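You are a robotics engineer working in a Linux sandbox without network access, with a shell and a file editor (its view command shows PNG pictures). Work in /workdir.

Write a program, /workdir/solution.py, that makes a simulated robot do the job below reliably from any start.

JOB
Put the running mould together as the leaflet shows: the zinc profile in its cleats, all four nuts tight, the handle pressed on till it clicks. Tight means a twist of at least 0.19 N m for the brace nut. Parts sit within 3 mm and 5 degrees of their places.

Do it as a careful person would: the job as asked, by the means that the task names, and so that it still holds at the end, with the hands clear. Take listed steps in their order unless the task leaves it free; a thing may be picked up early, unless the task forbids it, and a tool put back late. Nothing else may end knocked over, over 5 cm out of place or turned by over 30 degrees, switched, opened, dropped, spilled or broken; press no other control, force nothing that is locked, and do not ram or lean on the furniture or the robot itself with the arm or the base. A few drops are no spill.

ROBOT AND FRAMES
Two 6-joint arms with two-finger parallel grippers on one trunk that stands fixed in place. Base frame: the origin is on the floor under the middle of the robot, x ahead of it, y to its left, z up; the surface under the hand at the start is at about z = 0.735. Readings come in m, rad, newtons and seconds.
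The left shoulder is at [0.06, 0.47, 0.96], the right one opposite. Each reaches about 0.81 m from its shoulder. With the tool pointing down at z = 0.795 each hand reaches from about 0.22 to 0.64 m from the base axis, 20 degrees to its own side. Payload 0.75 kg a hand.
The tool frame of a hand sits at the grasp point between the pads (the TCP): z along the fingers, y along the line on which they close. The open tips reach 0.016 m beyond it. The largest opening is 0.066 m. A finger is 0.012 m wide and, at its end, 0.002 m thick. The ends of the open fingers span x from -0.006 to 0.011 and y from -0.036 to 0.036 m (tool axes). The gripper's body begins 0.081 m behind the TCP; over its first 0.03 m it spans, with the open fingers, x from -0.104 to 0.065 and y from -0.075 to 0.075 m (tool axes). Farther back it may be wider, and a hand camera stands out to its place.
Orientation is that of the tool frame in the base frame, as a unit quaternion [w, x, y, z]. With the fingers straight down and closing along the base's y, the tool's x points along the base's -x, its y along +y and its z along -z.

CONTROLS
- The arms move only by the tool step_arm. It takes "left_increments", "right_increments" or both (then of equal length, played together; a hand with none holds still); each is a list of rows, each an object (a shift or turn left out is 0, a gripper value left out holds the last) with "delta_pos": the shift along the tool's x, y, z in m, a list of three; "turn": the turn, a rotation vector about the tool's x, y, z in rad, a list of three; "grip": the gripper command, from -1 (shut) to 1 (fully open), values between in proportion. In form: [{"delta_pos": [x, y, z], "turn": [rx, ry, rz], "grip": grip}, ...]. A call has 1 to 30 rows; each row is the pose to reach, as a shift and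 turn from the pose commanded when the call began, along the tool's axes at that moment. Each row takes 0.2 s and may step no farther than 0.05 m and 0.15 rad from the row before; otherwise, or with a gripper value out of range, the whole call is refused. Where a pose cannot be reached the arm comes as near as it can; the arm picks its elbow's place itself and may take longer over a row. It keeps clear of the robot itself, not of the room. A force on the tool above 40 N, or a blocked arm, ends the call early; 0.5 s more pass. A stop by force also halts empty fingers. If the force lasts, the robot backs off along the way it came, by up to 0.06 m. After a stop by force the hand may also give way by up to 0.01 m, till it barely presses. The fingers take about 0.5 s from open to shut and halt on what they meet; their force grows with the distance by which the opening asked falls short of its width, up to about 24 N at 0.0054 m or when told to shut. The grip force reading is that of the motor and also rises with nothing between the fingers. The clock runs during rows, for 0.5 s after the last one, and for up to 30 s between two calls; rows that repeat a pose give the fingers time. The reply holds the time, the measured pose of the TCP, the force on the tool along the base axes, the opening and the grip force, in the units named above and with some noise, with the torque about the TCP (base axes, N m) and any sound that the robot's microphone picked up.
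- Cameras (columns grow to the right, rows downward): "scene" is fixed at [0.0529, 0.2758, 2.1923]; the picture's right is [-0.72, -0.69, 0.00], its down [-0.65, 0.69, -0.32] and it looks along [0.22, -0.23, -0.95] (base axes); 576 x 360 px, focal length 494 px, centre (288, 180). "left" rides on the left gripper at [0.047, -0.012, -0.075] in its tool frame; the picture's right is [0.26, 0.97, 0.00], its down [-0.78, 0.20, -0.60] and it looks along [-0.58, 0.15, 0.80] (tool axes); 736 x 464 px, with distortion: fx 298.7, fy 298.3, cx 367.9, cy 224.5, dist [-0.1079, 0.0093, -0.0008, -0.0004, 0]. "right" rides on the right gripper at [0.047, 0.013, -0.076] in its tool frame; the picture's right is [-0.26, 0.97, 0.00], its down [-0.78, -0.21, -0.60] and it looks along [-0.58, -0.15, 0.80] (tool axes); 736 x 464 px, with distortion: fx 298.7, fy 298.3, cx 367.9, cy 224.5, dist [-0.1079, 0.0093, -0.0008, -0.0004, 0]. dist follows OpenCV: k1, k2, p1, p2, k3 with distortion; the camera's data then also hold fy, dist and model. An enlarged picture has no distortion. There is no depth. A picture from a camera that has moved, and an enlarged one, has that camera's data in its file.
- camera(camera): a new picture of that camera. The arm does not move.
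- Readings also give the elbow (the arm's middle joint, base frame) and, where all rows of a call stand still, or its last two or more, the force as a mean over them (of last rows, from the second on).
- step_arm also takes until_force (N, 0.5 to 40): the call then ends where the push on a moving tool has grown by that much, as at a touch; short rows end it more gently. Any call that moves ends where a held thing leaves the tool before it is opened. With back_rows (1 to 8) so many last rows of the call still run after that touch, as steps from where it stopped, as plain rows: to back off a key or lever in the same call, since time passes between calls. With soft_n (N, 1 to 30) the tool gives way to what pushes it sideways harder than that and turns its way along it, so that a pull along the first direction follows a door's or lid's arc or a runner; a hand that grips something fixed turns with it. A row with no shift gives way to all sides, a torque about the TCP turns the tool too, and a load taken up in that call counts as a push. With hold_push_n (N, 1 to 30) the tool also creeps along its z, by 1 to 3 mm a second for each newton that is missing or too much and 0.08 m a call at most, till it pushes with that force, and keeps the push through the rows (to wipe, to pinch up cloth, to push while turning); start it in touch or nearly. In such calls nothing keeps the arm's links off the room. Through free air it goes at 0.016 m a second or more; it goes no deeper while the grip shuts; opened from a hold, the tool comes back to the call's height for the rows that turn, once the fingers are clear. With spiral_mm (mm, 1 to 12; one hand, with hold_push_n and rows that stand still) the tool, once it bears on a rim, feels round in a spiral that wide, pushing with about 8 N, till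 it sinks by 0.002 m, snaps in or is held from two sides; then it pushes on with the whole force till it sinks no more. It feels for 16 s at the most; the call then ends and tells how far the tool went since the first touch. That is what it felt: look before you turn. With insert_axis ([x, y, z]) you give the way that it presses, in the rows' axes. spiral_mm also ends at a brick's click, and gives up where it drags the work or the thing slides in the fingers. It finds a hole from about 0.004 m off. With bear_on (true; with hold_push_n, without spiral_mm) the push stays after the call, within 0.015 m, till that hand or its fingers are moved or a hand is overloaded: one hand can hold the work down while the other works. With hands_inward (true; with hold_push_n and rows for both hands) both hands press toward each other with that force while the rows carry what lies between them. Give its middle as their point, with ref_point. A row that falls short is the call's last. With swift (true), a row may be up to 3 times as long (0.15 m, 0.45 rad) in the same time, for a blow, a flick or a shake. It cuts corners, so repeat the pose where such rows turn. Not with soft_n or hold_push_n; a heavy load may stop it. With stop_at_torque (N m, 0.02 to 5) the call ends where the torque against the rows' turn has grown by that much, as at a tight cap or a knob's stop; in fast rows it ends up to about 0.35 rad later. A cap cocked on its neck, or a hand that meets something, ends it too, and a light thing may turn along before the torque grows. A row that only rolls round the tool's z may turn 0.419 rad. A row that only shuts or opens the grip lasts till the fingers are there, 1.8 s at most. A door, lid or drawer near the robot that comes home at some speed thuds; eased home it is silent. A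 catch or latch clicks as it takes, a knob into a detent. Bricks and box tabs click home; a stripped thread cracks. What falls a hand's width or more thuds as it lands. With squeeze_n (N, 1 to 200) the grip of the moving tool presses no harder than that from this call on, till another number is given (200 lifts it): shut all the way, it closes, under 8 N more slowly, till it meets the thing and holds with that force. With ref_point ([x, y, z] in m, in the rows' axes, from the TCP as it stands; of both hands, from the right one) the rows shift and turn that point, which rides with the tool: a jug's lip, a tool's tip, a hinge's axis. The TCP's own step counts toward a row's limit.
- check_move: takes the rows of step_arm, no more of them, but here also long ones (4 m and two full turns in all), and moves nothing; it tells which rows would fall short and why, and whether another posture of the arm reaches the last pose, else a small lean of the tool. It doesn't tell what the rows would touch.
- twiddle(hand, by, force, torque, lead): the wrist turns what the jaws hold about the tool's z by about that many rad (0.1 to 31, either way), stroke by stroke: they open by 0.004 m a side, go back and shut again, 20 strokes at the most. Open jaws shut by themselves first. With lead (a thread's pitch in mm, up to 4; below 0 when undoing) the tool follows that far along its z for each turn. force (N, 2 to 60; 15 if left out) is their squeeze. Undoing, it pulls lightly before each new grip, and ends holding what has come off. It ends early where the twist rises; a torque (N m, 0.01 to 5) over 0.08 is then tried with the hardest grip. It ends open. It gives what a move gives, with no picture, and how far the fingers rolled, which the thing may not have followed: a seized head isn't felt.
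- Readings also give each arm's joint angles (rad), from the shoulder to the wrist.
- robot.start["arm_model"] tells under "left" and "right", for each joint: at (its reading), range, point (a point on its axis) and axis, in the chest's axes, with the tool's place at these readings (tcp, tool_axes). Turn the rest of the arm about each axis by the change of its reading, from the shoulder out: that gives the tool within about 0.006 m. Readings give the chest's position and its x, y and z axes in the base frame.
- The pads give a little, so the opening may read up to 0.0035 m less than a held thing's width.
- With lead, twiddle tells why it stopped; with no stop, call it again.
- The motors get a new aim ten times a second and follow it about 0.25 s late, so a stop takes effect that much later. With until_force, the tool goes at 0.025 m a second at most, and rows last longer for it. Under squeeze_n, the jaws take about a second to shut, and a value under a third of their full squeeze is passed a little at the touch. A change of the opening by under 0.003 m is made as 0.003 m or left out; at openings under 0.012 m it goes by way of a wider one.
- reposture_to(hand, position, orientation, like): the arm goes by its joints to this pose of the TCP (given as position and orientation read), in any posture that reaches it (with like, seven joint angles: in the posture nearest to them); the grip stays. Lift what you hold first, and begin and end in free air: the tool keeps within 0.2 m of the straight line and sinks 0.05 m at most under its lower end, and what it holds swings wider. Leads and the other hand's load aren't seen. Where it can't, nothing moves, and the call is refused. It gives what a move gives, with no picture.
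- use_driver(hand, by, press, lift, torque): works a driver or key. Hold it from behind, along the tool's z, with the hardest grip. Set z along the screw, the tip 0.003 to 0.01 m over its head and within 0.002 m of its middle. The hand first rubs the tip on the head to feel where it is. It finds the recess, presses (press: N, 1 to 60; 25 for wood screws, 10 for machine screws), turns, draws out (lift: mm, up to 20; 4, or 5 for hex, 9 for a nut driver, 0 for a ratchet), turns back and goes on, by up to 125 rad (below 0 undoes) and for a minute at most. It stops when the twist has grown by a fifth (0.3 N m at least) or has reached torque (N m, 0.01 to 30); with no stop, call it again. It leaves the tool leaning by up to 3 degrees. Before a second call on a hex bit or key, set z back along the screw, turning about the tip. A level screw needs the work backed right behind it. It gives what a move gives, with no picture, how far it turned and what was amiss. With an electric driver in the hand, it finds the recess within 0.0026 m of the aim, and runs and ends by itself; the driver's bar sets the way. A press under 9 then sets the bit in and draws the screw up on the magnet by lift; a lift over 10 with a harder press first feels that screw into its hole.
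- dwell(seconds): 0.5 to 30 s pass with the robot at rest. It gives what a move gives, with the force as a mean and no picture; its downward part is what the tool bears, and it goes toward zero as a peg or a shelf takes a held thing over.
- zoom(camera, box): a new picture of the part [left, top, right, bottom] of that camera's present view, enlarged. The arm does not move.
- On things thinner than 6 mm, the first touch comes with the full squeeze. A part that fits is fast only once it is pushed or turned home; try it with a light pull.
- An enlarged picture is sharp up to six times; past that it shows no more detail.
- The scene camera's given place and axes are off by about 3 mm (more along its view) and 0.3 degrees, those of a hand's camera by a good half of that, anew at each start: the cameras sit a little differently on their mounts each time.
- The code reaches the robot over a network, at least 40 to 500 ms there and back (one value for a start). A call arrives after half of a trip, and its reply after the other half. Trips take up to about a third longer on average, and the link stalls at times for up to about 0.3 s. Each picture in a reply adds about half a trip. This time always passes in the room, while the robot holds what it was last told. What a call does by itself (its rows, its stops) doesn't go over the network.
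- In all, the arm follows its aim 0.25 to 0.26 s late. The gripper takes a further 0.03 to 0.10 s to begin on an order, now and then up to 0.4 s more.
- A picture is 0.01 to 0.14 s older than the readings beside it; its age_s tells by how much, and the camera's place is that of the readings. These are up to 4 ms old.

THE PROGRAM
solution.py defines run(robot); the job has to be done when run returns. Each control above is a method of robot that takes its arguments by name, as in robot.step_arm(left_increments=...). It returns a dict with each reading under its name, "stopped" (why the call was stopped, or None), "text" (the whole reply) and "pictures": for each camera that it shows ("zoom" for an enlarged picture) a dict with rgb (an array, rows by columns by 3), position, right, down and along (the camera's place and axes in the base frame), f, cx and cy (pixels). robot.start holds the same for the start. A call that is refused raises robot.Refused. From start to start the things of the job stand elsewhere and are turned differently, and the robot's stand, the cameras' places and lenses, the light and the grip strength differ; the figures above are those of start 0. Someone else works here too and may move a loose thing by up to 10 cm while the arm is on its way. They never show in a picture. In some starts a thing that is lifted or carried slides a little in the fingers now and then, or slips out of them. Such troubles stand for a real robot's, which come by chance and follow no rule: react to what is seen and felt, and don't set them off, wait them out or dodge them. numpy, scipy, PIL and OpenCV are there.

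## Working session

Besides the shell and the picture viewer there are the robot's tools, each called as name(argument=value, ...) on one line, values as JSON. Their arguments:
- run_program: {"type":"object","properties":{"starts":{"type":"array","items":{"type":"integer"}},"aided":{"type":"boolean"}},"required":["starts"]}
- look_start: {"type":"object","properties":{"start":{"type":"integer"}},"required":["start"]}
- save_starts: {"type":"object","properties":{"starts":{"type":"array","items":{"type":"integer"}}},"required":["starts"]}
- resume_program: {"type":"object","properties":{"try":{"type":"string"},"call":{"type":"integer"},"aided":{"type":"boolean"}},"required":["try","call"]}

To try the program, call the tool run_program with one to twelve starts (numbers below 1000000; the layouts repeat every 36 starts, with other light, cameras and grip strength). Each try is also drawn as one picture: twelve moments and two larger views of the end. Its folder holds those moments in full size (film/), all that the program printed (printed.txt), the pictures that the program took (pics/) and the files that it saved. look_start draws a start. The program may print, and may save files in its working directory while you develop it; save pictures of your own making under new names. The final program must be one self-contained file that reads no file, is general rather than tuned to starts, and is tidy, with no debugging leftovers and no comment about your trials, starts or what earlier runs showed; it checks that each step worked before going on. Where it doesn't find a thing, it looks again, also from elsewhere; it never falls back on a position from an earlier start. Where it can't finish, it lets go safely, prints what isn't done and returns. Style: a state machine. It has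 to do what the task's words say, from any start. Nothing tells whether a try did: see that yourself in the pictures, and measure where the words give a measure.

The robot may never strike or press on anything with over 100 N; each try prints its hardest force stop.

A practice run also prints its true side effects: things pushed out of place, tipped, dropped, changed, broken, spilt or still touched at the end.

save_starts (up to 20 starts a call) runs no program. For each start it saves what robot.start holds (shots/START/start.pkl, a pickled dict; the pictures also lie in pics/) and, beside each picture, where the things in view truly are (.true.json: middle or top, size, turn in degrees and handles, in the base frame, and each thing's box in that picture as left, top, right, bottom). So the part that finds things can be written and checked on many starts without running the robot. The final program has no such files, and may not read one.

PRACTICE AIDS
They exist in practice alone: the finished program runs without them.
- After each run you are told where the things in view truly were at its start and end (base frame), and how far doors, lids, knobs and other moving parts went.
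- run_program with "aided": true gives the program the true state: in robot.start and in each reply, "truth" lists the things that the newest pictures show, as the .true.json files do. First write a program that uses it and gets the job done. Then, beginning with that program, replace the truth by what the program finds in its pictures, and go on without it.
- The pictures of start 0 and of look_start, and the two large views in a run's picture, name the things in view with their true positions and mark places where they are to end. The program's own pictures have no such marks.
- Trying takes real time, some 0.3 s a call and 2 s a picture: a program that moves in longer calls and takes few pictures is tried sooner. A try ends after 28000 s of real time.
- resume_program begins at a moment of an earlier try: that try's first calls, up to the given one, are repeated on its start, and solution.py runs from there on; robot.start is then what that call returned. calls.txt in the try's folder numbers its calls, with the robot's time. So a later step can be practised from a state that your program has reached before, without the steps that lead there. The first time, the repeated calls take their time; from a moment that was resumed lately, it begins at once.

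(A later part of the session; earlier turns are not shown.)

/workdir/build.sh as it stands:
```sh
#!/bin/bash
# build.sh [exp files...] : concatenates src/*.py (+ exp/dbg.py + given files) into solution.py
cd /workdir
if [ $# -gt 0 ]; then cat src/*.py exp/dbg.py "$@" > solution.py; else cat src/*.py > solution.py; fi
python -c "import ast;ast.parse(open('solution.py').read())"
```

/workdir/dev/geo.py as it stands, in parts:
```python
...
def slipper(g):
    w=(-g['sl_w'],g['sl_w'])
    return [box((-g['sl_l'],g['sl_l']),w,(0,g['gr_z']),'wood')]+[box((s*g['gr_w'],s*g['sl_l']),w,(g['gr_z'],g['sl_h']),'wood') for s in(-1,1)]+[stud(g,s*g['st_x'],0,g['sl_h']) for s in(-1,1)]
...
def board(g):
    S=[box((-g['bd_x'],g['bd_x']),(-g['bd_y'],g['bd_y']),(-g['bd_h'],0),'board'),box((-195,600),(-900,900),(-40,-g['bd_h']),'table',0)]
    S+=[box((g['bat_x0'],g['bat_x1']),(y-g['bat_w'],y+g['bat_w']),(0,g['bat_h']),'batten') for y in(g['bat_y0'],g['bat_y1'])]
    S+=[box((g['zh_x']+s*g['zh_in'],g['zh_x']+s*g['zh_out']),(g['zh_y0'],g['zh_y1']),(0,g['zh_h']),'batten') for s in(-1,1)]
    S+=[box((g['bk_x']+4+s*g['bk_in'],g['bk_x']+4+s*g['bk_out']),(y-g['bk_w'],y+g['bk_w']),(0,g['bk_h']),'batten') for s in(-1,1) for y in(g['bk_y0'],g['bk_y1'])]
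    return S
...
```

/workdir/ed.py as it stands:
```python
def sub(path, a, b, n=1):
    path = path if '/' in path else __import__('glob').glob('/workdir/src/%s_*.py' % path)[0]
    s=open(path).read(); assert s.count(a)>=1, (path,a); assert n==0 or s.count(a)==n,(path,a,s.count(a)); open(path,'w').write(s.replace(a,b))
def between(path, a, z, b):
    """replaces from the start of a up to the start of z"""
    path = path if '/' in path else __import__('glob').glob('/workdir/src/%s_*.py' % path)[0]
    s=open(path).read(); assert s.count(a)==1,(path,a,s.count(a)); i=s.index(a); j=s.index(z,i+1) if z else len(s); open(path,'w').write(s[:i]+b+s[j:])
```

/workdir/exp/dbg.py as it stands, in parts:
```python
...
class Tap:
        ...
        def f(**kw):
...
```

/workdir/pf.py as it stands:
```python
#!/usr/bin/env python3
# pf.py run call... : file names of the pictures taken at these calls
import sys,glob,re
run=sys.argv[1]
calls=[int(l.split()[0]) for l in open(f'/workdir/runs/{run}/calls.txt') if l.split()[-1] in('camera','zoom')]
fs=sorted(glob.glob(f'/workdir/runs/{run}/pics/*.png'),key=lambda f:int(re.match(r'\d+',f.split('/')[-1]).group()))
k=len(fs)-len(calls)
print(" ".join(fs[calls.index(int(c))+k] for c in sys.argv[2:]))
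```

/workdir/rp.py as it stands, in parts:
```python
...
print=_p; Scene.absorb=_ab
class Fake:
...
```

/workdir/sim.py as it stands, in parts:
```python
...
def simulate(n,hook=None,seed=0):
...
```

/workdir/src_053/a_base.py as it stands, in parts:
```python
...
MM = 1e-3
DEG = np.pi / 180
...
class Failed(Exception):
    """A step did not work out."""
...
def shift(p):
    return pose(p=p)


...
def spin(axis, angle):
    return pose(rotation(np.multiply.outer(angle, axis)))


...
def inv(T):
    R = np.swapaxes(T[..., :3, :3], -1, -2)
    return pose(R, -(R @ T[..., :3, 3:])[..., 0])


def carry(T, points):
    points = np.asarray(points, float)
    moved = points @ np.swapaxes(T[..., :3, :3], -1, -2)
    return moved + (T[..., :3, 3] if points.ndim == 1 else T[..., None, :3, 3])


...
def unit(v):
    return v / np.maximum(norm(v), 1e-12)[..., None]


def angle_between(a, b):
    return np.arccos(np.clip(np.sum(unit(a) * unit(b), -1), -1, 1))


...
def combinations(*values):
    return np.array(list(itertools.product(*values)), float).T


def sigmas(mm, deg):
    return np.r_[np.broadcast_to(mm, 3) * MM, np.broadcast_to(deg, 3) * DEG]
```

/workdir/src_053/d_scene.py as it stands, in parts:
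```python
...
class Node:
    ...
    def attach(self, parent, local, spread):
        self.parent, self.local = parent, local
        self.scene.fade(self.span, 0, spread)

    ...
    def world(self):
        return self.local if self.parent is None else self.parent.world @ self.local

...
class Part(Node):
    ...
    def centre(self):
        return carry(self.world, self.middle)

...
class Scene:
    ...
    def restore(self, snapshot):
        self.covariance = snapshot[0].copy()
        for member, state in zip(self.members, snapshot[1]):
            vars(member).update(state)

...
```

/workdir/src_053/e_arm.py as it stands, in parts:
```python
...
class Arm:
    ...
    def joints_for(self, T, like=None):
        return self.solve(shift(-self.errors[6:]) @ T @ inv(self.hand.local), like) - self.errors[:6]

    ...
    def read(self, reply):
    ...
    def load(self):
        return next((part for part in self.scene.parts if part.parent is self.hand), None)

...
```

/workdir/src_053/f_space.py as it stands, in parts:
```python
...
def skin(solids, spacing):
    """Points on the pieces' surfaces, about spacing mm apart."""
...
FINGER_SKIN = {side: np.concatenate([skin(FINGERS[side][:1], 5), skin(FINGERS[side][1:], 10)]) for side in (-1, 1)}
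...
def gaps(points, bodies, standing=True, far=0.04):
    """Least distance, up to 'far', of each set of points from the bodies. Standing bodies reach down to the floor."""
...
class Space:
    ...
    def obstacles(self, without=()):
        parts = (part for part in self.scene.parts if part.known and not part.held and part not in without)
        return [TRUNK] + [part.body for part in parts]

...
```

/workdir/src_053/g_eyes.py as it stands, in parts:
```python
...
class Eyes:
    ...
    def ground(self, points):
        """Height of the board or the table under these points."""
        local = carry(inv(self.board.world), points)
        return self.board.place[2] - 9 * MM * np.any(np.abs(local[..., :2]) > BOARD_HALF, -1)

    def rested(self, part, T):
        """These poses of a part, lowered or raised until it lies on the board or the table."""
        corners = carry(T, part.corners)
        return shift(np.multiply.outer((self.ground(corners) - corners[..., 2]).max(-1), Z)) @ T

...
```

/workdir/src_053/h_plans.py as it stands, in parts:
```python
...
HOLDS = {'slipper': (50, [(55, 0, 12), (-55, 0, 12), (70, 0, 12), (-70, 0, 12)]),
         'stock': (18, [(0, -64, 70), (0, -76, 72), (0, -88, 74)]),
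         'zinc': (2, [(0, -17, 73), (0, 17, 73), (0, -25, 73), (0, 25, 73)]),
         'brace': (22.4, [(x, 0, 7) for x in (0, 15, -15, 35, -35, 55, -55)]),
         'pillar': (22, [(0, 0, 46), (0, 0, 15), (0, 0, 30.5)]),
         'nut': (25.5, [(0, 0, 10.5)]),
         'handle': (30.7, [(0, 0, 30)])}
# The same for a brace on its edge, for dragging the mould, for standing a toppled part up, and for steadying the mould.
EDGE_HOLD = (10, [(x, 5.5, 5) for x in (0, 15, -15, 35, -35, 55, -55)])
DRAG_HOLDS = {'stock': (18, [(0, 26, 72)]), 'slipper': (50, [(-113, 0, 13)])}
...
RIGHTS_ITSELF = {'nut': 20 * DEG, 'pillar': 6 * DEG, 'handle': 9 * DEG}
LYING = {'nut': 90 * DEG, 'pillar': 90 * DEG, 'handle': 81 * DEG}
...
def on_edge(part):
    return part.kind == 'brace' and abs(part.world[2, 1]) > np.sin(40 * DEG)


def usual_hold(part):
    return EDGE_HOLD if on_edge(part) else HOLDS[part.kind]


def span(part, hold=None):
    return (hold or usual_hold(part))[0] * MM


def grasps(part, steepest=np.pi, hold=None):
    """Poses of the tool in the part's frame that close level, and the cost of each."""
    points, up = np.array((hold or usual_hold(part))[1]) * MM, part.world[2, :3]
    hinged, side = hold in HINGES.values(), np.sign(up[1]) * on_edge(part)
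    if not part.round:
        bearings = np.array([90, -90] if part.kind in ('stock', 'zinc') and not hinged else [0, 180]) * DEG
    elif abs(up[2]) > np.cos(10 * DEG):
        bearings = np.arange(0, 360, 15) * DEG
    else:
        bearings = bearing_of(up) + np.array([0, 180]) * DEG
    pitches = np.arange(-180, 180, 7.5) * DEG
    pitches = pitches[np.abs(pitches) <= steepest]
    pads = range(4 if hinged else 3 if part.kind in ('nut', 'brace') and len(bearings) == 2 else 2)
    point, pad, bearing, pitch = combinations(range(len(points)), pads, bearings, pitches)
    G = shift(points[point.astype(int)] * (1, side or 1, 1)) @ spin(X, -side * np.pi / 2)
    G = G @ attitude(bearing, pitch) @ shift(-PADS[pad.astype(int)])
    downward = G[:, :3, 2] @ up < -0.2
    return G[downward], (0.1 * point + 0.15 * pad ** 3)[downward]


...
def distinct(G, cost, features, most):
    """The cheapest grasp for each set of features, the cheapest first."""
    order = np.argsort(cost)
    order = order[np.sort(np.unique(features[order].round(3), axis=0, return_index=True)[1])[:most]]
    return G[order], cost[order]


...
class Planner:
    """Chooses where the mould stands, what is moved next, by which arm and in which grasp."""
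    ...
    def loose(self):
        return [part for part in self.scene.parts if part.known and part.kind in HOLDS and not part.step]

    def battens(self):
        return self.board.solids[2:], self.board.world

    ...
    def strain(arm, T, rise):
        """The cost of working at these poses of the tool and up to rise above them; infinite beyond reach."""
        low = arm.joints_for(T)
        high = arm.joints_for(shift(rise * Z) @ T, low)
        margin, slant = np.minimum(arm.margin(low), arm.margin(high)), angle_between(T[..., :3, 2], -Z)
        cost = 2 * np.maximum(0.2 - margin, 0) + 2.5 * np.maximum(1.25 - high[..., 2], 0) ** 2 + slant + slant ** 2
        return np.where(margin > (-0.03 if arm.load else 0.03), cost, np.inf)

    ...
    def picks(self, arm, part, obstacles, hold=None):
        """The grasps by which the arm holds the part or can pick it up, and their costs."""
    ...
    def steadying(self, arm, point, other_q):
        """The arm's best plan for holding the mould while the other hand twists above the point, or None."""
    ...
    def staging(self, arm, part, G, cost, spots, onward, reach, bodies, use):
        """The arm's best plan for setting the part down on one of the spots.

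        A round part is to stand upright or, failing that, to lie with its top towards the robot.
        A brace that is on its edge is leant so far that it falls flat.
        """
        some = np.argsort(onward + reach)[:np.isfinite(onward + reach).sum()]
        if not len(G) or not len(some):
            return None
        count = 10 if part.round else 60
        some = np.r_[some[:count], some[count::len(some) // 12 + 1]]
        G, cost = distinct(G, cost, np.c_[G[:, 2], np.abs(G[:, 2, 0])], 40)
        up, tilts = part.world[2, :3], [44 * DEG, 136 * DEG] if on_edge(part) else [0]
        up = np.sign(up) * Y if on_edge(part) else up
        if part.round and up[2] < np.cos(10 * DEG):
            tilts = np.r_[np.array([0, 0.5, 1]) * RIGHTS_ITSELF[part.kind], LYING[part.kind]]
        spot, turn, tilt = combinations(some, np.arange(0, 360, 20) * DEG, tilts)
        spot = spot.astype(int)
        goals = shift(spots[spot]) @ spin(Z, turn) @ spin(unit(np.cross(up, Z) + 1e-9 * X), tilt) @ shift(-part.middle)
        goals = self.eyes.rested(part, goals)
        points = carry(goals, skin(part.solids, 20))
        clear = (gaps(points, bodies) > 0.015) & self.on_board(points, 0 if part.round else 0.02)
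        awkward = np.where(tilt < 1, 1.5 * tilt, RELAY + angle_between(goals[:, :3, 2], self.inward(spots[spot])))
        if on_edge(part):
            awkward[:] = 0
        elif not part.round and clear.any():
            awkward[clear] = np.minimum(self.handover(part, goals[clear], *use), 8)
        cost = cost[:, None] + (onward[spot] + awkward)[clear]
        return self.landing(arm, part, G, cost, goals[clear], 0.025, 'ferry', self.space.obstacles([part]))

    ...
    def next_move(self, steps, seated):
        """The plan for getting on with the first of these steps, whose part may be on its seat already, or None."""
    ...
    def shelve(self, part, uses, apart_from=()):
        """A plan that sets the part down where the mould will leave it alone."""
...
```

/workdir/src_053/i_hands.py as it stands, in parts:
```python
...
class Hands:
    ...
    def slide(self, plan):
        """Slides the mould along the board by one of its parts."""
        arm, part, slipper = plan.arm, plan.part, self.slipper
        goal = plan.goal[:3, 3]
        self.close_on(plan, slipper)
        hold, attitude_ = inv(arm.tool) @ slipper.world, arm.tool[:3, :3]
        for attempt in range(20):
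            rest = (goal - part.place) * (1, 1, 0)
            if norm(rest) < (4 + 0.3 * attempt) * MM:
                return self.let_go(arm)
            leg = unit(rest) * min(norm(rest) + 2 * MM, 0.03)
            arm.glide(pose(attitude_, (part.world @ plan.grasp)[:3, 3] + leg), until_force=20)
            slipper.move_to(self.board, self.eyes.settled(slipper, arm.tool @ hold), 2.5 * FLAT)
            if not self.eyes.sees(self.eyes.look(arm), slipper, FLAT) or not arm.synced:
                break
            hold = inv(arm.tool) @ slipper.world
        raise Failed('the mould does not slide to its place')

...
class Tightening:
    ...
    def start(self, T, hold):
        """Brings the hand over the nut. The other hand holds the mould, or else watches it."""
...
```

View /workdir/m.png

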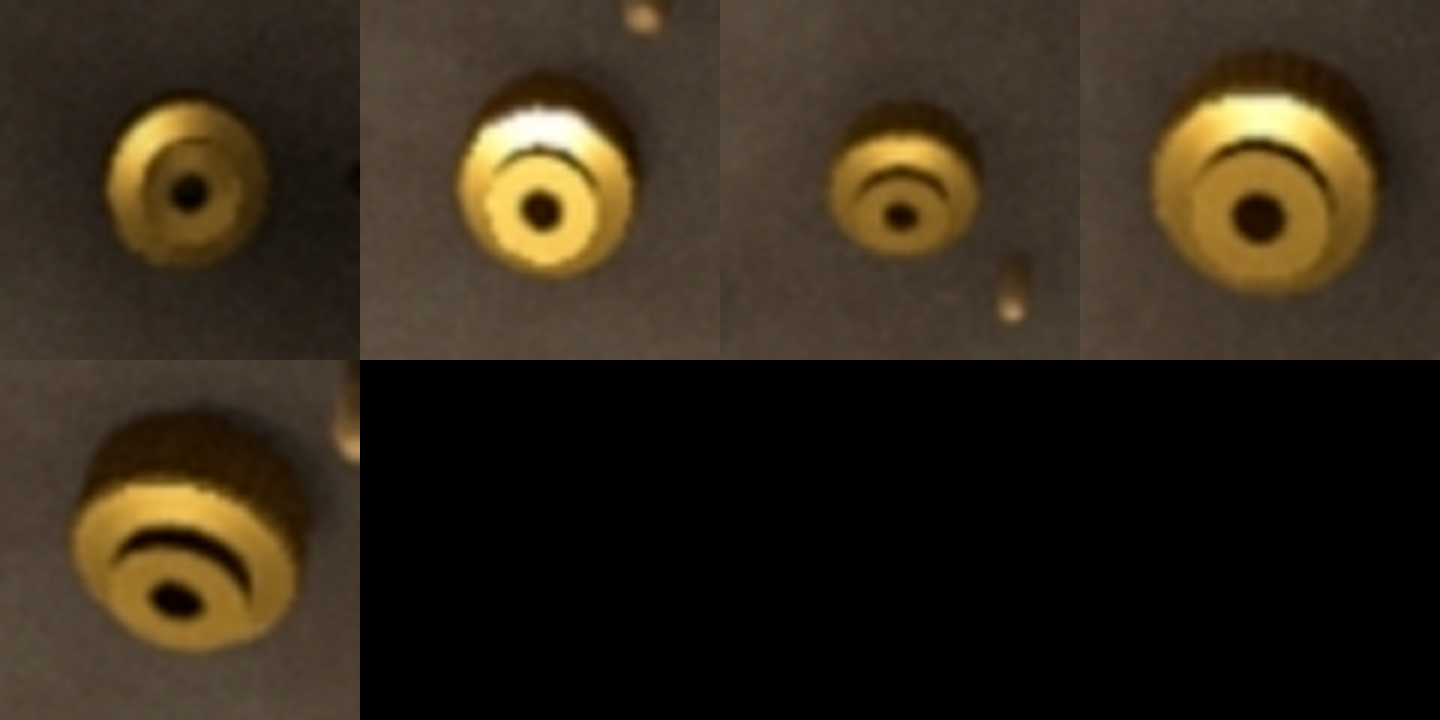

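```bash
cd /workdir && cat > t.py <<'E'
from rp import *
np.set_printoptions(precision=4,suppress=True)
job=restore(Fake(pickle.load(open('shots/12/start.pkl','rb'))),'runs/054_start192/cp1176_choose.pkl')
P=job.planner
nut=[p for p in P.loose() if p.kind=='nut'][0]
print(nut.world, job.planner.board.world, nut.middle)
arm=job.rig.left
G,c=grasps(nut); T=nut.world@G
s=P.strain(arm,T,.035); ok=np.isfinite(s); print(len(G),ok.sum())
room=job.space.room(arm,arm.joints_for(T[ok]),span(nut)+.016,job.space.obstacles(),far=.012)
sl=(angle_between(T[ok][:,:3,2],-Z)/DEG).round()
for a in np.unique(sl): print(a,(sl==a).sum(),room[sl==a].max()/MM)
print(FINGER_SKIN[1].min(0),FINGER_SKIN[1].max(0))
E
OMP_NUM_THREADS=1 python t.py; grep -n "def finger_shape" -A10 src/b_shapes.py; grep -l "tilt 1[678][0-9]" runs/0[2-5]*/log.txt; grep -n "def lay_down" -A12 src/g_eyes.py
```

```text
[[-1.      0.0044 -0.0068  0.4667]
 [ 0.0045  0.9999 -0.0109  0.3918]
 [ 0.0068 -0.0109 -0.9999  0.7603]
 [ 0.      0.      0.      1.    ]] [[ 1.      0.0006 -0.0009  0.5031]
 [-0.0006  1.      0.0004  0.0593]
 [ 0.0009 -0.0004  1.      0.7444]
 [ 0.      0.      0.      1.    ]] [0.    0.    0.008]
1008 763
1.0 44 0.9697861340226543
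7.0 40 0.37237852479132805
8.0 46 0.2334647765080966
14.0 24 -0.29195027628892145
15.0 34 -0.5220707050449525
16.0 26 -0.41193819892393346
22.0 32 -0.8563706980629915
23.0 40 -0.9553797684235255
29.0 24 -1.3112253506258886
30.0 22 -1.5840644233031664
31.0 26 -1.3875614960665583
37.0 40 -1.648731544761528
38.0 40 -1.7010886326698227
44.0 28 -2.2120574825728045
45.0 28 -2.437450925898088
46.0 26 -1.968286231255889
52.0 42 -10.514945835161656
53.0 32 -11.88545270352059
59.0 26 -24.934515357472595
60.0 18 -25.876057780881418
61.0 20 -18.907082721546892
67.0 32 -38.91846577893731
68.0 24 -32.614269873436065
74.0 23 -52.22752783076
75.0 14 -49.79767427571029
76.0 12 -45.646986396243086
[-0.017  0.    -0.095] [0.032 0.024 0.017]
127:def finger_shape(side):
128-    """One finger, with its pad on the plane y = 0 of the tool's frame."""
129-    pieces = [[(-3.5, 17, 0, 3), (9, 17, 0, 3), (-17, -58, 2, 21), (-15, -64, 2, 21), (24, -44, 1.5, 21),
130-               (0, -25, 1, 18)],
131-              [(23, -42, 1.5, 23), (30, -49, 1.5, 23), (32, -56, 1.5, 23), (26, -66, 1.5, 23), (-14, -64, 2, 23)],
132-              [(x, z, 2.5, 24) for x in (-14, 25) for z in (-62, -95)]]
133-    return [Solid([(x, side * y, z) for x, z, *ys in piece for y in ys], 'black', True) for piece in pieces]
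134-
135-
136-FINGERS = {side: finger_shape(side) for side in (-1, 1)}
137-PALM = [box((-40, 40), (-75, 75), (-125, -81), 'black', True), box((-104, -40), (-32, 32), (-128, -81), 'black', True),
runs/054_start192/log.txt
292:    def lay_down(self, part, T):
293-        """Takes a part to rest in pose T, and to stand flat on the board or the table if it nearly does."""
294-        if part.kind in ('pillar', 'brace') and T[2, 2] < -0.2:
295-            T = end_for_end(part, T)
296-        flat = self.settled(part, T)
297-        if angle_between(T[:3, 2], Z) < (7 if part.round else 2) * DEG and abs(T[2, 3] - flat[2, 3]) < 3 * MM:
298-            part.move_to(self.board, flat, sigmas((1, 1, 0.2), (0.2, 0.2, 1)))
299-        else:
300-            part.move_to(self.board, T, sigmas(1, 2))
301-
302-    def recognise(self, part, pictures, spot):
303-        """Finds how a round part lies near the spot: in its usual posture, in any other, or end for end."""
304-        usual = [(81, a) for a in range(0, 360, 15)] if part.kind == 'handle' else [(0, 0)]
```

```bash
cd /workdir && sed -n 813,866p runs/054_start185/log.txt | cut -c1-240; grep -n "def lose" -B1 -A8 src/d_scene.py
```

```text
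Done: a tight nut on the end stud
== choose call 1402 t 2369 cpu 302
   PLAN slide stock by left cost 1.1 from [466.2  -4.  744.3] tilt 0 to [466.5 164.7 744.5] slants 15 15 w 30.4
== slide call 1402 t 2369 cpu 302
      pic 1406 l f298 boar:1.00 slip:0.97 stoc:0.88 long:0.93 shor:0.93 zinc:0.89 pill:1.00 pill:1.00 nut:0.81 nut:0.92
      pic 1408 l f298 boar:1.00 slip:0.99 stoc:0.92 long:0.96 shor:0.98 pill:1.00 pill:0.98 nut:0.78 nut:0.89
   grip 1413 w 17.4 tips [467.3  20.2 810.4] f [-6.2  6.7  2.9]
   closed slide 1413 17.4 38.7
   [1414] STOPPED step_arm: stopped in row 3 (left hand): the force on the tool changed by as much as was asked; the commanded pose now lies on the row's line, as far along as the tool got
      pic 1415 l f298 boar:1.00 slip:0.97 stoc:0.95 shor:0.95 long:0.99 pill:1.00 pill:1.00 nut:0.75
   at 1415 slide:2243 < slide:2669
Setback in slide: the mould does not slide to its place
== recover call 1415 t 2388 cpu 303
== choose call 1418 t 2396 cpu 303
   PLAN slide stock by left cost 1.1 from [465.   -2.  744.5] tilt 0 to [465.3 164.7 744.4] slants 15 15 w 30.4
== slide call 1418 t 2396 cpu 304
      pic 1422 l f298 boar:1.00 slip:0.95 stoc:0.90 long:0.95 shor:0.93 zinc:0.86 pill:1.00 pill:1.00 nut:0.82 nut:0.89
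      pic 1424 l f298 boar:0.98 slip:0.97 stoc:0.89 long:1.00 shor:0.97 pill:1.00 pill:1.00 nut:0.79 nut:0.88
   grip 1431 w 17.4 tips [466.7  21.5 809.6] f [-4.   4.6  3.5]
   closed slide 1431 17.4 51.7
   [1432] STOPPED step_arm: stopped in row 3 (left hand): the force on the tool changed by as much as was asked; the commanded pose now lies on the row's line, as far along as the tool got
      pic 1433 l f298 boar:1.00 slip:0.93 stoc:0.87 shor:0.98 long:1.00 pill:1.00 pill:1.00 nut:0.72
   at 1433 slide:2243 < slide:2669
Setback in slide: the mould does not slide to its place
== recover call 1433 t 2415 cpu 305
== choose call 1436 t 2423 cpu 305
   PLAN slide stock by left cost 1.0 from [464.   -0.3 744.5] tilt 0 to [464.3 164.6 744.4] slants 15 15 w 30.4
== slide call 1436 t 2423 cpu 305
      pic 1440 l f298 boar:0.94 slip:0.95 stoc:0.91 long:0.92 shor:0.97 zinc:0.83 pill:1.00 pill:1.00 nut:0.88 nut:0.55 nut:0.71 nut:0.78 leaf:0.23
      pic 1442 l f298 boar:0.86 slip:0.95 stoc:0.88 long:0.93 shor:0.96 zinc:1.00 pill:1.00 pill:1.00 nut:0.73 nut:0.58 leaf:0.53
   grip 1449 w 17.4 tips [466.5  22.8 810.3] f [-12.8  12.8  -0.1]
   closed slide 1449 17.4 64.7
   [1450] STOPPED step_arm: stopped in row 3 (left hand): the force on the tool changed by as much as was asked; the commanded pose now lies on the row's line, as far along as the tool got
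      pic 1451 l f298 boar:0.98 slip:0.95 stoc:0.87 long:0.86 shor:0.99 pill:0.98 pill:1.00 nut:0.96
   at 1451 slide:2243 < slide:2669
Setback in slide: the mould does not slide to its place
== recover call 1451 t 2448 cpu 307
== choose call 1453 t 2454 cpu 307
   PLAN slide stock by left cost 0.9 from [463.4   1.7 744.4] tilt 0 to [463.7 164.6 744.3] slants 15 15 w 30.4
== slide call 1453 t 2454 cpu 307
      pic 1457 l f298 boar:1.00 slip:0.97 stoc:0.88 long:0.94 shor:0.95 zinc:0.95 pill:1.00 pill:1.00 nut:0.85 nut:0.92
      pic 1459 l f298 boar:1.00 slip:0.99 stoc:0.94 long:1.00 shor:0.97 pill:1.00 pill:1.00 nut:0.82 nut:0.89
   grip 1466 w 17.4 tips [465.   26.7 809.8] f [-9.9  9.1 -0.3]
   closed slide 1466 17.4 64.7
      pic 1468 l f298 boar:0.98 slip:0.96 stoc:0.82 shor:0.94 long:1.00 pill:1.00 pill:1.00 nut:0.75
      pic 1470 l f298 boar:0.98 slip:0.95 stoc:0.82 shor:0.93 long:1.00 pill:1.00 pill:1.00 nut:0.77
      pic 1472 l f298 boar:1.00 slip:0.94 stoc:0.83 shor:0.91 long:1.00 pill:1.00 pill:1.00 nut:0.81
      pic 1474 l f298 boar:0.98 slip:0.96 stoc:0.83 shor:0.90 long:1.00 pill:1.00 pill:1.00 nut:0.80
      pic 1476 l f298 boar:1.00 slip:0.97 stoc:0.85 shor:0.92 long:1.00 pill:1.00 pill:1.00 nut:0.81
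      pic 1478 l f298 boar:1.00 slip:0.95 stoc:0.85 shor:0.93 long:1.00 pill:1.00 pill:1.00 nut:0.83
== choose call 1480 t 2501 cpu 311
   PLAN fit handle by left cost 3.7 from [ 390.2 -178.3  744.5] tilt 0 to [463.4 164.2 833.1] slants 45 45 w 30.4
== pick call 1480 t 2501 cpu 312
      pic 1484 l f298 boar:0.98 hand:0.94
81-
82:    def lose(self):
83-        """Keeps the pose only as a hint where to look."""
84-        self.attach(None, self.world, np.zeros(6))
85-        self.known = False
86-
87-
88-class Scene:
89-    """All uncertain frames and their joint covariance."""
90-
```

```bash
cd /workdir && python - <<'E'
from ed import *
sub('h', """# The same for a brace on its edge, for dragging the mould, for standing a toppled part up, and for steadying the mould.
""", """# The same for a nut upside down and a brace on its edge; for dragging, for standing a part up, and for steadying.
UPTURNED_HOLD = (25.5, [(0, 0, 8)])
""")
sub('h', """def usual_hold(part):
    return EDGE_HOLD if on_edge(part) else HOLDS[part.kind]
""", """def upside_down(part):
    return part.round and part.world[2, 2] < -np.cos(10 * DEG)


def usual_hold(part):
    if part.kind == 'nut' and part.world[2, 2] < -0.5:
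        return UPTURNED_HOLD
    return EDGE_HOLD if on_edge(part) else HOLDS[part.kind]
""")
sub('h', """    pads = range(4 if hinged else 3 if part.kind in ('nut', 'brace') and len(bearings) == 2 else 2)
""", """    low = part.kind == 'brace' or (part.kind == 'nut' and up[2] < np.cos(10 * DEG))
    pads = range(4 if hinged else 3 if low else 2)
""")
sub('h', """    downward = G[:, :3, 2] @ up < -0.2
""", """    descent = -G[:, :3, 2] @ up
    downward = (descent > 0.2) & (descent < (0.85 if upside_down(part) else np.inf))
""")
sub('h', """        G, cost = distinct(G, cost, np.c_[G[:, 2], np.abs(G[:, 2, 0])], 40)
        up, tilts = part.world[2, :3], [44 * DEG, 136 * DEG] if on_edge(part) else [0]
        up = np.sign(up) * Y if on_edge(part) else up
        if part.round and up[2] < np.cos(10 * DEG):
            tilts = np.r_[np.array([0, 0.5, 1]) * RIGHTS_ITSELF[part.kind], LYING[part.kind]]
        spot, turn, tilt = combinations(some, np.arange(0, 360, 20) * DEG, tilts)
        spot = spot.astype(int)
        goals = shift(spots[spot]) @ spin(Z, turn) @ spin(unit(np.cross(up, Z) + 1e-9 * X), tilt) @ shift(-part.middle)
""", """        up = part.world[2, :3]
        axis, tilts = unit(np.cross(up, Z) + 1e-9 * X), [0]
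        if on_edge(part):
            axis, tilts = np.sign(up[1]) * X, [44 * DEG, 136 * DEG]
        elif upside_down(part):
            axis, tilts = unit(G[cost.argmin(), :3, 1] * (1, 1, 0)), [LYING[part.kind], 2 * np.pi - LYING[part.kind]]
            parallel = np.abs(G[:, :3, 1] @ axis) > 0.98
            G, cost = G[parallel], cost[parallel]
        elif part.round and up[2] < np.cos(10 * DEG):
            tilts = np.r_[np.array([0, 0.5, 1]) * RIGHTS_ITSELF[part.kind], LYING[part.kind]]
        if not upside_down(part):
            G, cost = distinct(G, cost, np.c_[G[:, 2], np.abs(G[:, 2, 0])], 40)
        spot, turn, tilt = combinations(some, np.arange(0, 360, 20) * DEG, tilts)
        spot = spot.astype(int)
        goals = shift(spots[spot]) @ spin(Z, turn) @ spin(axis, tilt) @ shift(-part.middle)
""")
E
cat > t.py <<'E'
from rp import *
np.set_printoptions(precision=3,suppress=True)
job=restore(Fake(pickle.load(open('shots/12/start.pkl','rb'))),'runs/054_start192/cp1176_choose.pkl')
P=job.planner
nut=[p for p in P.loose() if p.kind=='nut'][0]
for arm in job.rig.arms:
    G,c=P.picks(arm,nut,job.space.obstacles())
    print(arm.side,len(G))
    if len(G): print(np.unique((angle_between((nut.world@G)[:,:3,2],-Z)/DEG).round()), c.min())
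step=job.steps[0]
_st=Planner.staging
def st(self,arm,*a):
    r=_st(self,arm,*a); print('staging',arm.side,r and (round(r.cost,2), (r.goal[:3,3]/MM).round(), 'tilt',angle_between(r.goal[:3,2],Z)/DEG,'slants',[angle_between((T@r.grasp)[:3,2],-Z)/DEG for T in (nut.world,r.goal)], carry(inv(r.grasp),np.array([0,0,.008]))/MM)); return r
Planner.staging=st
t=time.time(); p=P.next_move(job.steps,False); print(time.time()-t, p.purpose,p.part.name,p.goal[:3,3])
t=time.time(); p=P.shelve(nut,[(s,P.slipper.world) for s in job.steps]); print(time.time()-t, p.purpose,p.part.name,p.goal[:3,3])
E
OMP_NUM_THREADS=1 python t.py
```

```text
left 29
[37. 38. 44. 45. 46.] 2.4877378897490763
right 0
staging left (np.float64(11.72), array([387., 416., 757.]), 'tilt', np.float64(89.99999999999996), 'slants', [np.float64(44.26397861713636), np.float64(45.00000000000002)], array([ 6.,  0., 13.]))
staging right None
4.947183132171631 ferry nut [0.387 0.416 0.757]
staging left (np.float64(11.72), array([387., 416., 757.]), 'tilt', np.float64(89.99999999999996), 'slants', [np.float64(44.26397861713636), np.float64(45.00000000000002)], array([ 6.,  0., 13.]))
staging right None
2.1475868225097656 ferry nut [0.387 0.416 0.757]
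```

```bash
cd /workdir && python - <<'E'
from ed import *
sub('i', "until_force=20)", "until_force=32)")
sub('d', """        self.known = False


class Scene""", """        self.known, self.ferried = False, 0


class Scene""")
E
sed -i "s#^RESUME = '.*#RESUME = '054_start192/cp1176_choose 054_start192/cp805_choose'#" exp/job.py; ./build.sh exp/job.py; cat sim.py; grep -n "ferried" src/*.py; grep -h "slipped out" runs/0[3-5]*/log.txt | sort | uniq -c
```

```text
# logic test with a kinematic stand-in for the robot; the belief is the truth.  sim.py [-v] starts...
import sys
ARGS=sys.argv[1:]; __name__='sim'
exec(open('/workdir/dry.py').read())
import traceback,signal
def _al(*a): raise Exception("TIMEOUT")
signal.signal(signal.SIGALRM,_al)
class Stand:
    class Refused(Exception): pass
    def __init__(s,start): s.start=start; s.n=0; s.t=0; s.hook=None
    def bind(s,job):
        s.job=job; s.arms={a.side:a for a in job.rig.arms}
        s.aim={k:a.aim.copy() for k,a in s.arms.items()}; s.q={k:a.q.copy() for k,a in s.arms.items()}; s.w={k:OPEN for k in s.arms}; s.text=''; s.worst=(1,'')
    def reply(s,**more):
        s.n+=1; o=dict(stopped=None,text=s.text,time=s.t,**more); s.text=''
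        for k,a in s.arms.items():
            T=a.frames(s.q[k])[-1]
            o.update({k+'_position':T[:3,3],k+'_orientation':np.roll(Rotation.from_matrix(T[:3,:3]).as_quat(),1),k+'_width':s.w[k],k+'_grasp_force':0,
                k+'_wrist_force':np.zeros(3),k+'_moment':np.array([0,0,.35 if s.job.fitting and s.job.fitting.turned>37 else .04]),k+'_joint angles':np.insert(s.q[k],2,0)})
        return o
    def check_move(s,**kw): return dict(text='every row is in reach')
    def move(s,k,aim):
        s.aim[k]=aim; s.q[k]=np.clip(s.q[k],aim+SAG-FRICTION,aim+SAG+FRICTION)
    def step_arm(s,left_increments=None,right_increments=None,**kw):
        k='left' if left_increments else 'right'; a=s.arms[k]; T0=a.frames(s.aim[k])[-1]; last=T0
        for r in left_increments or right_increments:
            T=T0@pose(rotation(r['turn']),r['delta_pos']); d=inv(last)@T; last=T; s.t+=.2
            roll=norm(turn_of(d)[:2])<1e-6 and norm(d[:3,3])<1e-6
            if norm(d[:3,3])>.05 or norm(turn_of(d))>(.419 if roll else .15): raise s.Refused('row too long')
            q=a.solve(T,s.aim[k] if abs(s.aim[k][4])>.3 else None)
            if abs(s.aim[k][4])<=.3: q=min((a.solve(T,np.full(6,v)) for v in(1,-1)),key=lambda q:np.abs(q-s.aim[k]).max())
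            if np.isnan(q).any(): raise Exception('unreachable row')
            s.move(k,q)
            if 'grip' in r:
                w=(r['grip']+1)/2*OPEN
                if w<s.w[k] and not a.load:
                    T=a.tool_at(s.q[k]); bodies=[p.body for p in s.job.scene.parts if p.known]
                    hits=[cast(bodies,carry(T,np.array([.0025,sg*(s.w[k]/2+.002),.011])),-sg*T[None,:3,1])[0][0] for sg in(1,-1)]
                    w=max(w,s.w[k]+.004-sum(hits)-.001) if np.isfinite(hits).all() else w
                s.w[k]=w
        if 'hold_push_n' in kw: s.text='heard: snap'
        if s.hook: s.hook(s,k)
        return s.reply()
    def reposture_to(s,hand,position,orientation,like):
        s.move(hand,np.delete(like,2)); return s.reply()
    def camera(s,camera):
        a=s.arms[camera]; T=a.reading@shift(a.lens_place)@a.view.mount; d=dict(s.start['pictures'][camera]); d.update(right=T[:3,0],down=T[:3,1],along=T[:3,2],position=T[:3,3])
        return s.reply(pictures={camera:d,'zoom':d})
    def zoom(s,camera,box): return s.camera(camera)
Scene.fit=lambda self,picture,part,least=0,along=None: 0.9
def job_for(n,seed=0):
    robot=Stand(pickle.load(open(f'/workdir/shots/{n}/start.pkl','rb'))); job=Job(robot)
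    src=layout(n,seed)[0]
    for p,o in zip(job.scene.parts,src.parts):
        p.attach(None if p.kind=='board' else job.eyes.board,o.local,sigmas(.1,.1)); p.known=True
    for arm in job.rig.arms: arm.q=HOME.copy(); arm.aim=HOME-SAG; arm.remainder=pose(); arm.correct(np.zeros(9))
    robot.bind(job); return job,robot
def simulate(n,hook=None,seed=0):
    global print
    job,robot=job_for(n,seed); out=[]; robot.hook=hook; t0=time.time()
    def note(*a):
        if not a[0].startswith(('Done','Not done')): out.append('\n   !'+a[0]+' '+(' < '.join(x.name for x in traceback.extract_tb(sys.exc_info()[2])[:0:-1]) if sys.exc_info()[2] else '')+'\n  ')
    print=note
    def tap(name):
        f=getattr(job,name)
        def g():
            p=job.plan
            if name=='pick': out.append(('%s:%s' if p.purpose=='fit' else '[%s:%s>%.0f,%.0f]').replace('%.0f,%.0f','%.0f,%.0f'%tuple(p.goal[:2,3]/MM))%(p.part.name[:3],p.arm.side[0]))
            if name=='slide': out.append('[SLIDE>%.0f,%.0f]'%tuple(p.goal[:2,3]/MM))
            return f()
        g.__name__=name; setattr(job,name,g)
    tap('pick'); tap('slide')
    st=job.planner.upright
    def up(*a,**k):
        r=st(*a,**k); out.append('/'+r[0].side[0]+('' if not k else 'H%.0f'%(r[2].width/MM) if r[2] else 'NOHOLD')); return r
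    job.planner.upright=up
    signal.alarm(150)
    try: job.run()
    except Exception: out.append('CRASH '+repr(sys.exc_info()[1])+" < ".join(x.name+":%d"%x.lineno for x in traceback.extract_tb(sys.exc_info()[2])[:0:-1]))
    print=_p; print(n,'%.0fs'%(time.time()-t0),'calls',robot.n,' '.join(out).replace('\n   !The running mould is together. \n  ','OK'),flush=True)
    return job
if ARGS and ARGS[0].isdigit():
    for n in ARGS: simulate(int(n)%100,seed=int(n)//100)
src/d_scene.py:58:        self.known, self.askew, self.step, self.ferried, self.fumbled = False, False, None, 0, 0
src/d_scene.py:85:        self.known, self.ferried = False, 0
src/h_plans.py:385:                transit = 0.5 + 2 * self.slipper.ferried + moves(self.slipper, (50, HOLDS['slipper'][1][:2]))
src/h_plans.py:520:        if part.ferried >= 4 and not part.held:
src/h_plans.py:571:            if not plan and norm(way - short) > 0.04 and not (bare and self.slipper.ferried > 2):
src/i_hands.py:144:        part.ferried += 1
      1 Setback in fit: the long brace slipped out of the fingers
      3 Setback in fit: the nut slipped out of the fingers
      1 Setback in fit: the stock slipped out of the fingers
      1 Setback in fit: the zinc slipped out of the fingers
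      2 Setback in pick: the long brace slipped out of the fingers
      1 Setback in pick: the nut slipped out of the fingers
      1 Setback in pick: the slipper slipped out of the fingers
      2 Setback in stand_up: the zinc slipped out of the fingers
```

```bash
cd /workdir && cat > fuzz.py <<'E'
import sys
A=sys.argv[1:]; sys.argv=sys.argv[:1]
exec(open('/workdir/sim.py').read())
_job_for=job_for
def run_one(case):
    global job_for
    rng=np.random.default_rng(case); n=case%36
    kind=rng.choice(['nut','nut','nut','nut','pillar','handle','brace']); count=[rng.integers({'nut':4,'pillar':2,'handle':1,'brace':2}[kind])]
    def jf(n,seed=0):
        job,robot=_job_for(n,seed)
        for name in('fit','set_down'):
            def g(f=getattr(job,name)):
                p=job.plan; part=p.part
                if part.kind==kind:
                    count[0]-=1
                    if count[0]==-1:
                        a,b=part.centre,p.goal[:3,3]; obst=job.space.obstacles([job.eyes.board])+[job.planner.battens()]
                        for _ in range(300):
                            xy=a+(b-a)*rng.uniform()**1.5+rng.normal(size=3)*.04
                            tilt=rng.choice({'nut':[0,180,180,90],'pillar':[0,90,90],'handle':[0,81,81,81,180],'brace':[0,0,90]}[kind])
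                            T=job.eyes.rested(part,shift(xy)@spin(Z,rng.uniform(0,6.3))@spin(X,tilt*DEG)@shift(-part.middle))
                            pts=carry(T,skin(part.solids,5)); gr=job.eyes.ground(pts)
                            if gaps(pts[None],obst)[0]>1*MM and np.ptp(gr)<2*MM and pts[:,0].min()>.2: break
                        part.attach(job.eyes.board,inv(job.eyes.board.world)@T,sigmas(.1,.1)); part.ferried=0; robot.w[p.arm.side]=0
                        raise Failed('DROP %s tilt %d at %.0f,%.0f gap %.0f'%(part.name,tilt,*(part.centre[:2]/MM),gaps(pts[None],obst)[0]/MM))
                return f()
            g.__name__=name; setattr(job,name,g)
        return job,robot
    job_for=jf
    _p('case',case,end=' '); simulate(n)
for c in A: run_one(int(c))
E
(OMP_NUM_THREADS=1 nohup python fuzz.py $(seq 0 59) > fz1.txt 2>&1 &) ; sleep 100; cat fz1.txt | cut -c1-400
```

```text
case 0 0 44s calls 957 [sli:l>337,90] sto:r zin:r pil:l pil:l lon:l sho:l nut:l /lH26 nut:l /lH26 nut:r /rH18 nut:r /rH18 han:r 
   !Setback in fit: DROP handle tilt 81 at 386,-168 gap 40 g
   han:r /l OK
```

resume_program(try="054_start192", call=1176, aided=true)

```text
start 192: the program ran to its end; ended at 2240 s after 322 calls; force stops 0; side effects: none; picture: runs/055_start192/film.png
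truly, at the start (base frame, m): stock middle [0.586, -0.26, 0.797], turned -90.0 degrees; zinc profile middle [0.506, -0.235, 0.795], turned -90.0 degrees; pillar middle [0.387, 0.193, 0.774], turned 167.0 degrees; long brace middle [0.595, 0.36, 0.757], turned -89.0 degrees; pillar middle [0.412, 0.431, 0.774], turned -76.0 degrees; short brace middle [0.535, 0.36, 0.757], turned -92.0 degrees; brace nut middle [0.462, 0.502, 0.752], turned 40.0 degrees; brace nut middle [0.368, 0.068, 0.752], turned -170.0 degrees; brace nut middle [0.463, -0.159, 0.752], turned 63.0 degrees; brace nut middle [0.649, -0.287, 0.752], turned 178.0 degrees; red handle middle [0.449, -0.073, 0.758], turned -17.0 degrees; running mould work board middle [0.5, 0.06, 0.749], turned -90.0 degrees; slipper middle [0.495, 0.13, 0.797], turned -90.0 degrees
truly, at the end (base frame, m): stock middle [0.408, -0.015, 0.797], turned -95.0 degrees; zinc profile middle [0.398, -0.044, 0.8], turned -95.0 degrees; pillar middle [0.319, 0.063, 0.799], turned 49.0 degrees; long brace middle [0.361, -0.021, 0.834], turned -63.0 degrees; pillar middle [0.518, 0.045, 0.799], turned 165.0 degrees; short brace middle [0.463, -0.001, 0.834], turned -140.0 degrees; brace nut middle [0.518, 0.046, 0.847], turned 99.0 degrees; brace nut middle [0.404, -0.103, 0.847], turned 58.0 degrees; brace nut middle [0.318, 0.063, 0.847], turned 156.0 degrees; brace nut middle [0.409, -0.045, 0.847], turned 175.0 degrees; red handle middle [0.418, 0.06, 0.85], turned -166.0 degrees
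Setback in pick: the nut slipped out of the fingers
The running mould is together.
```

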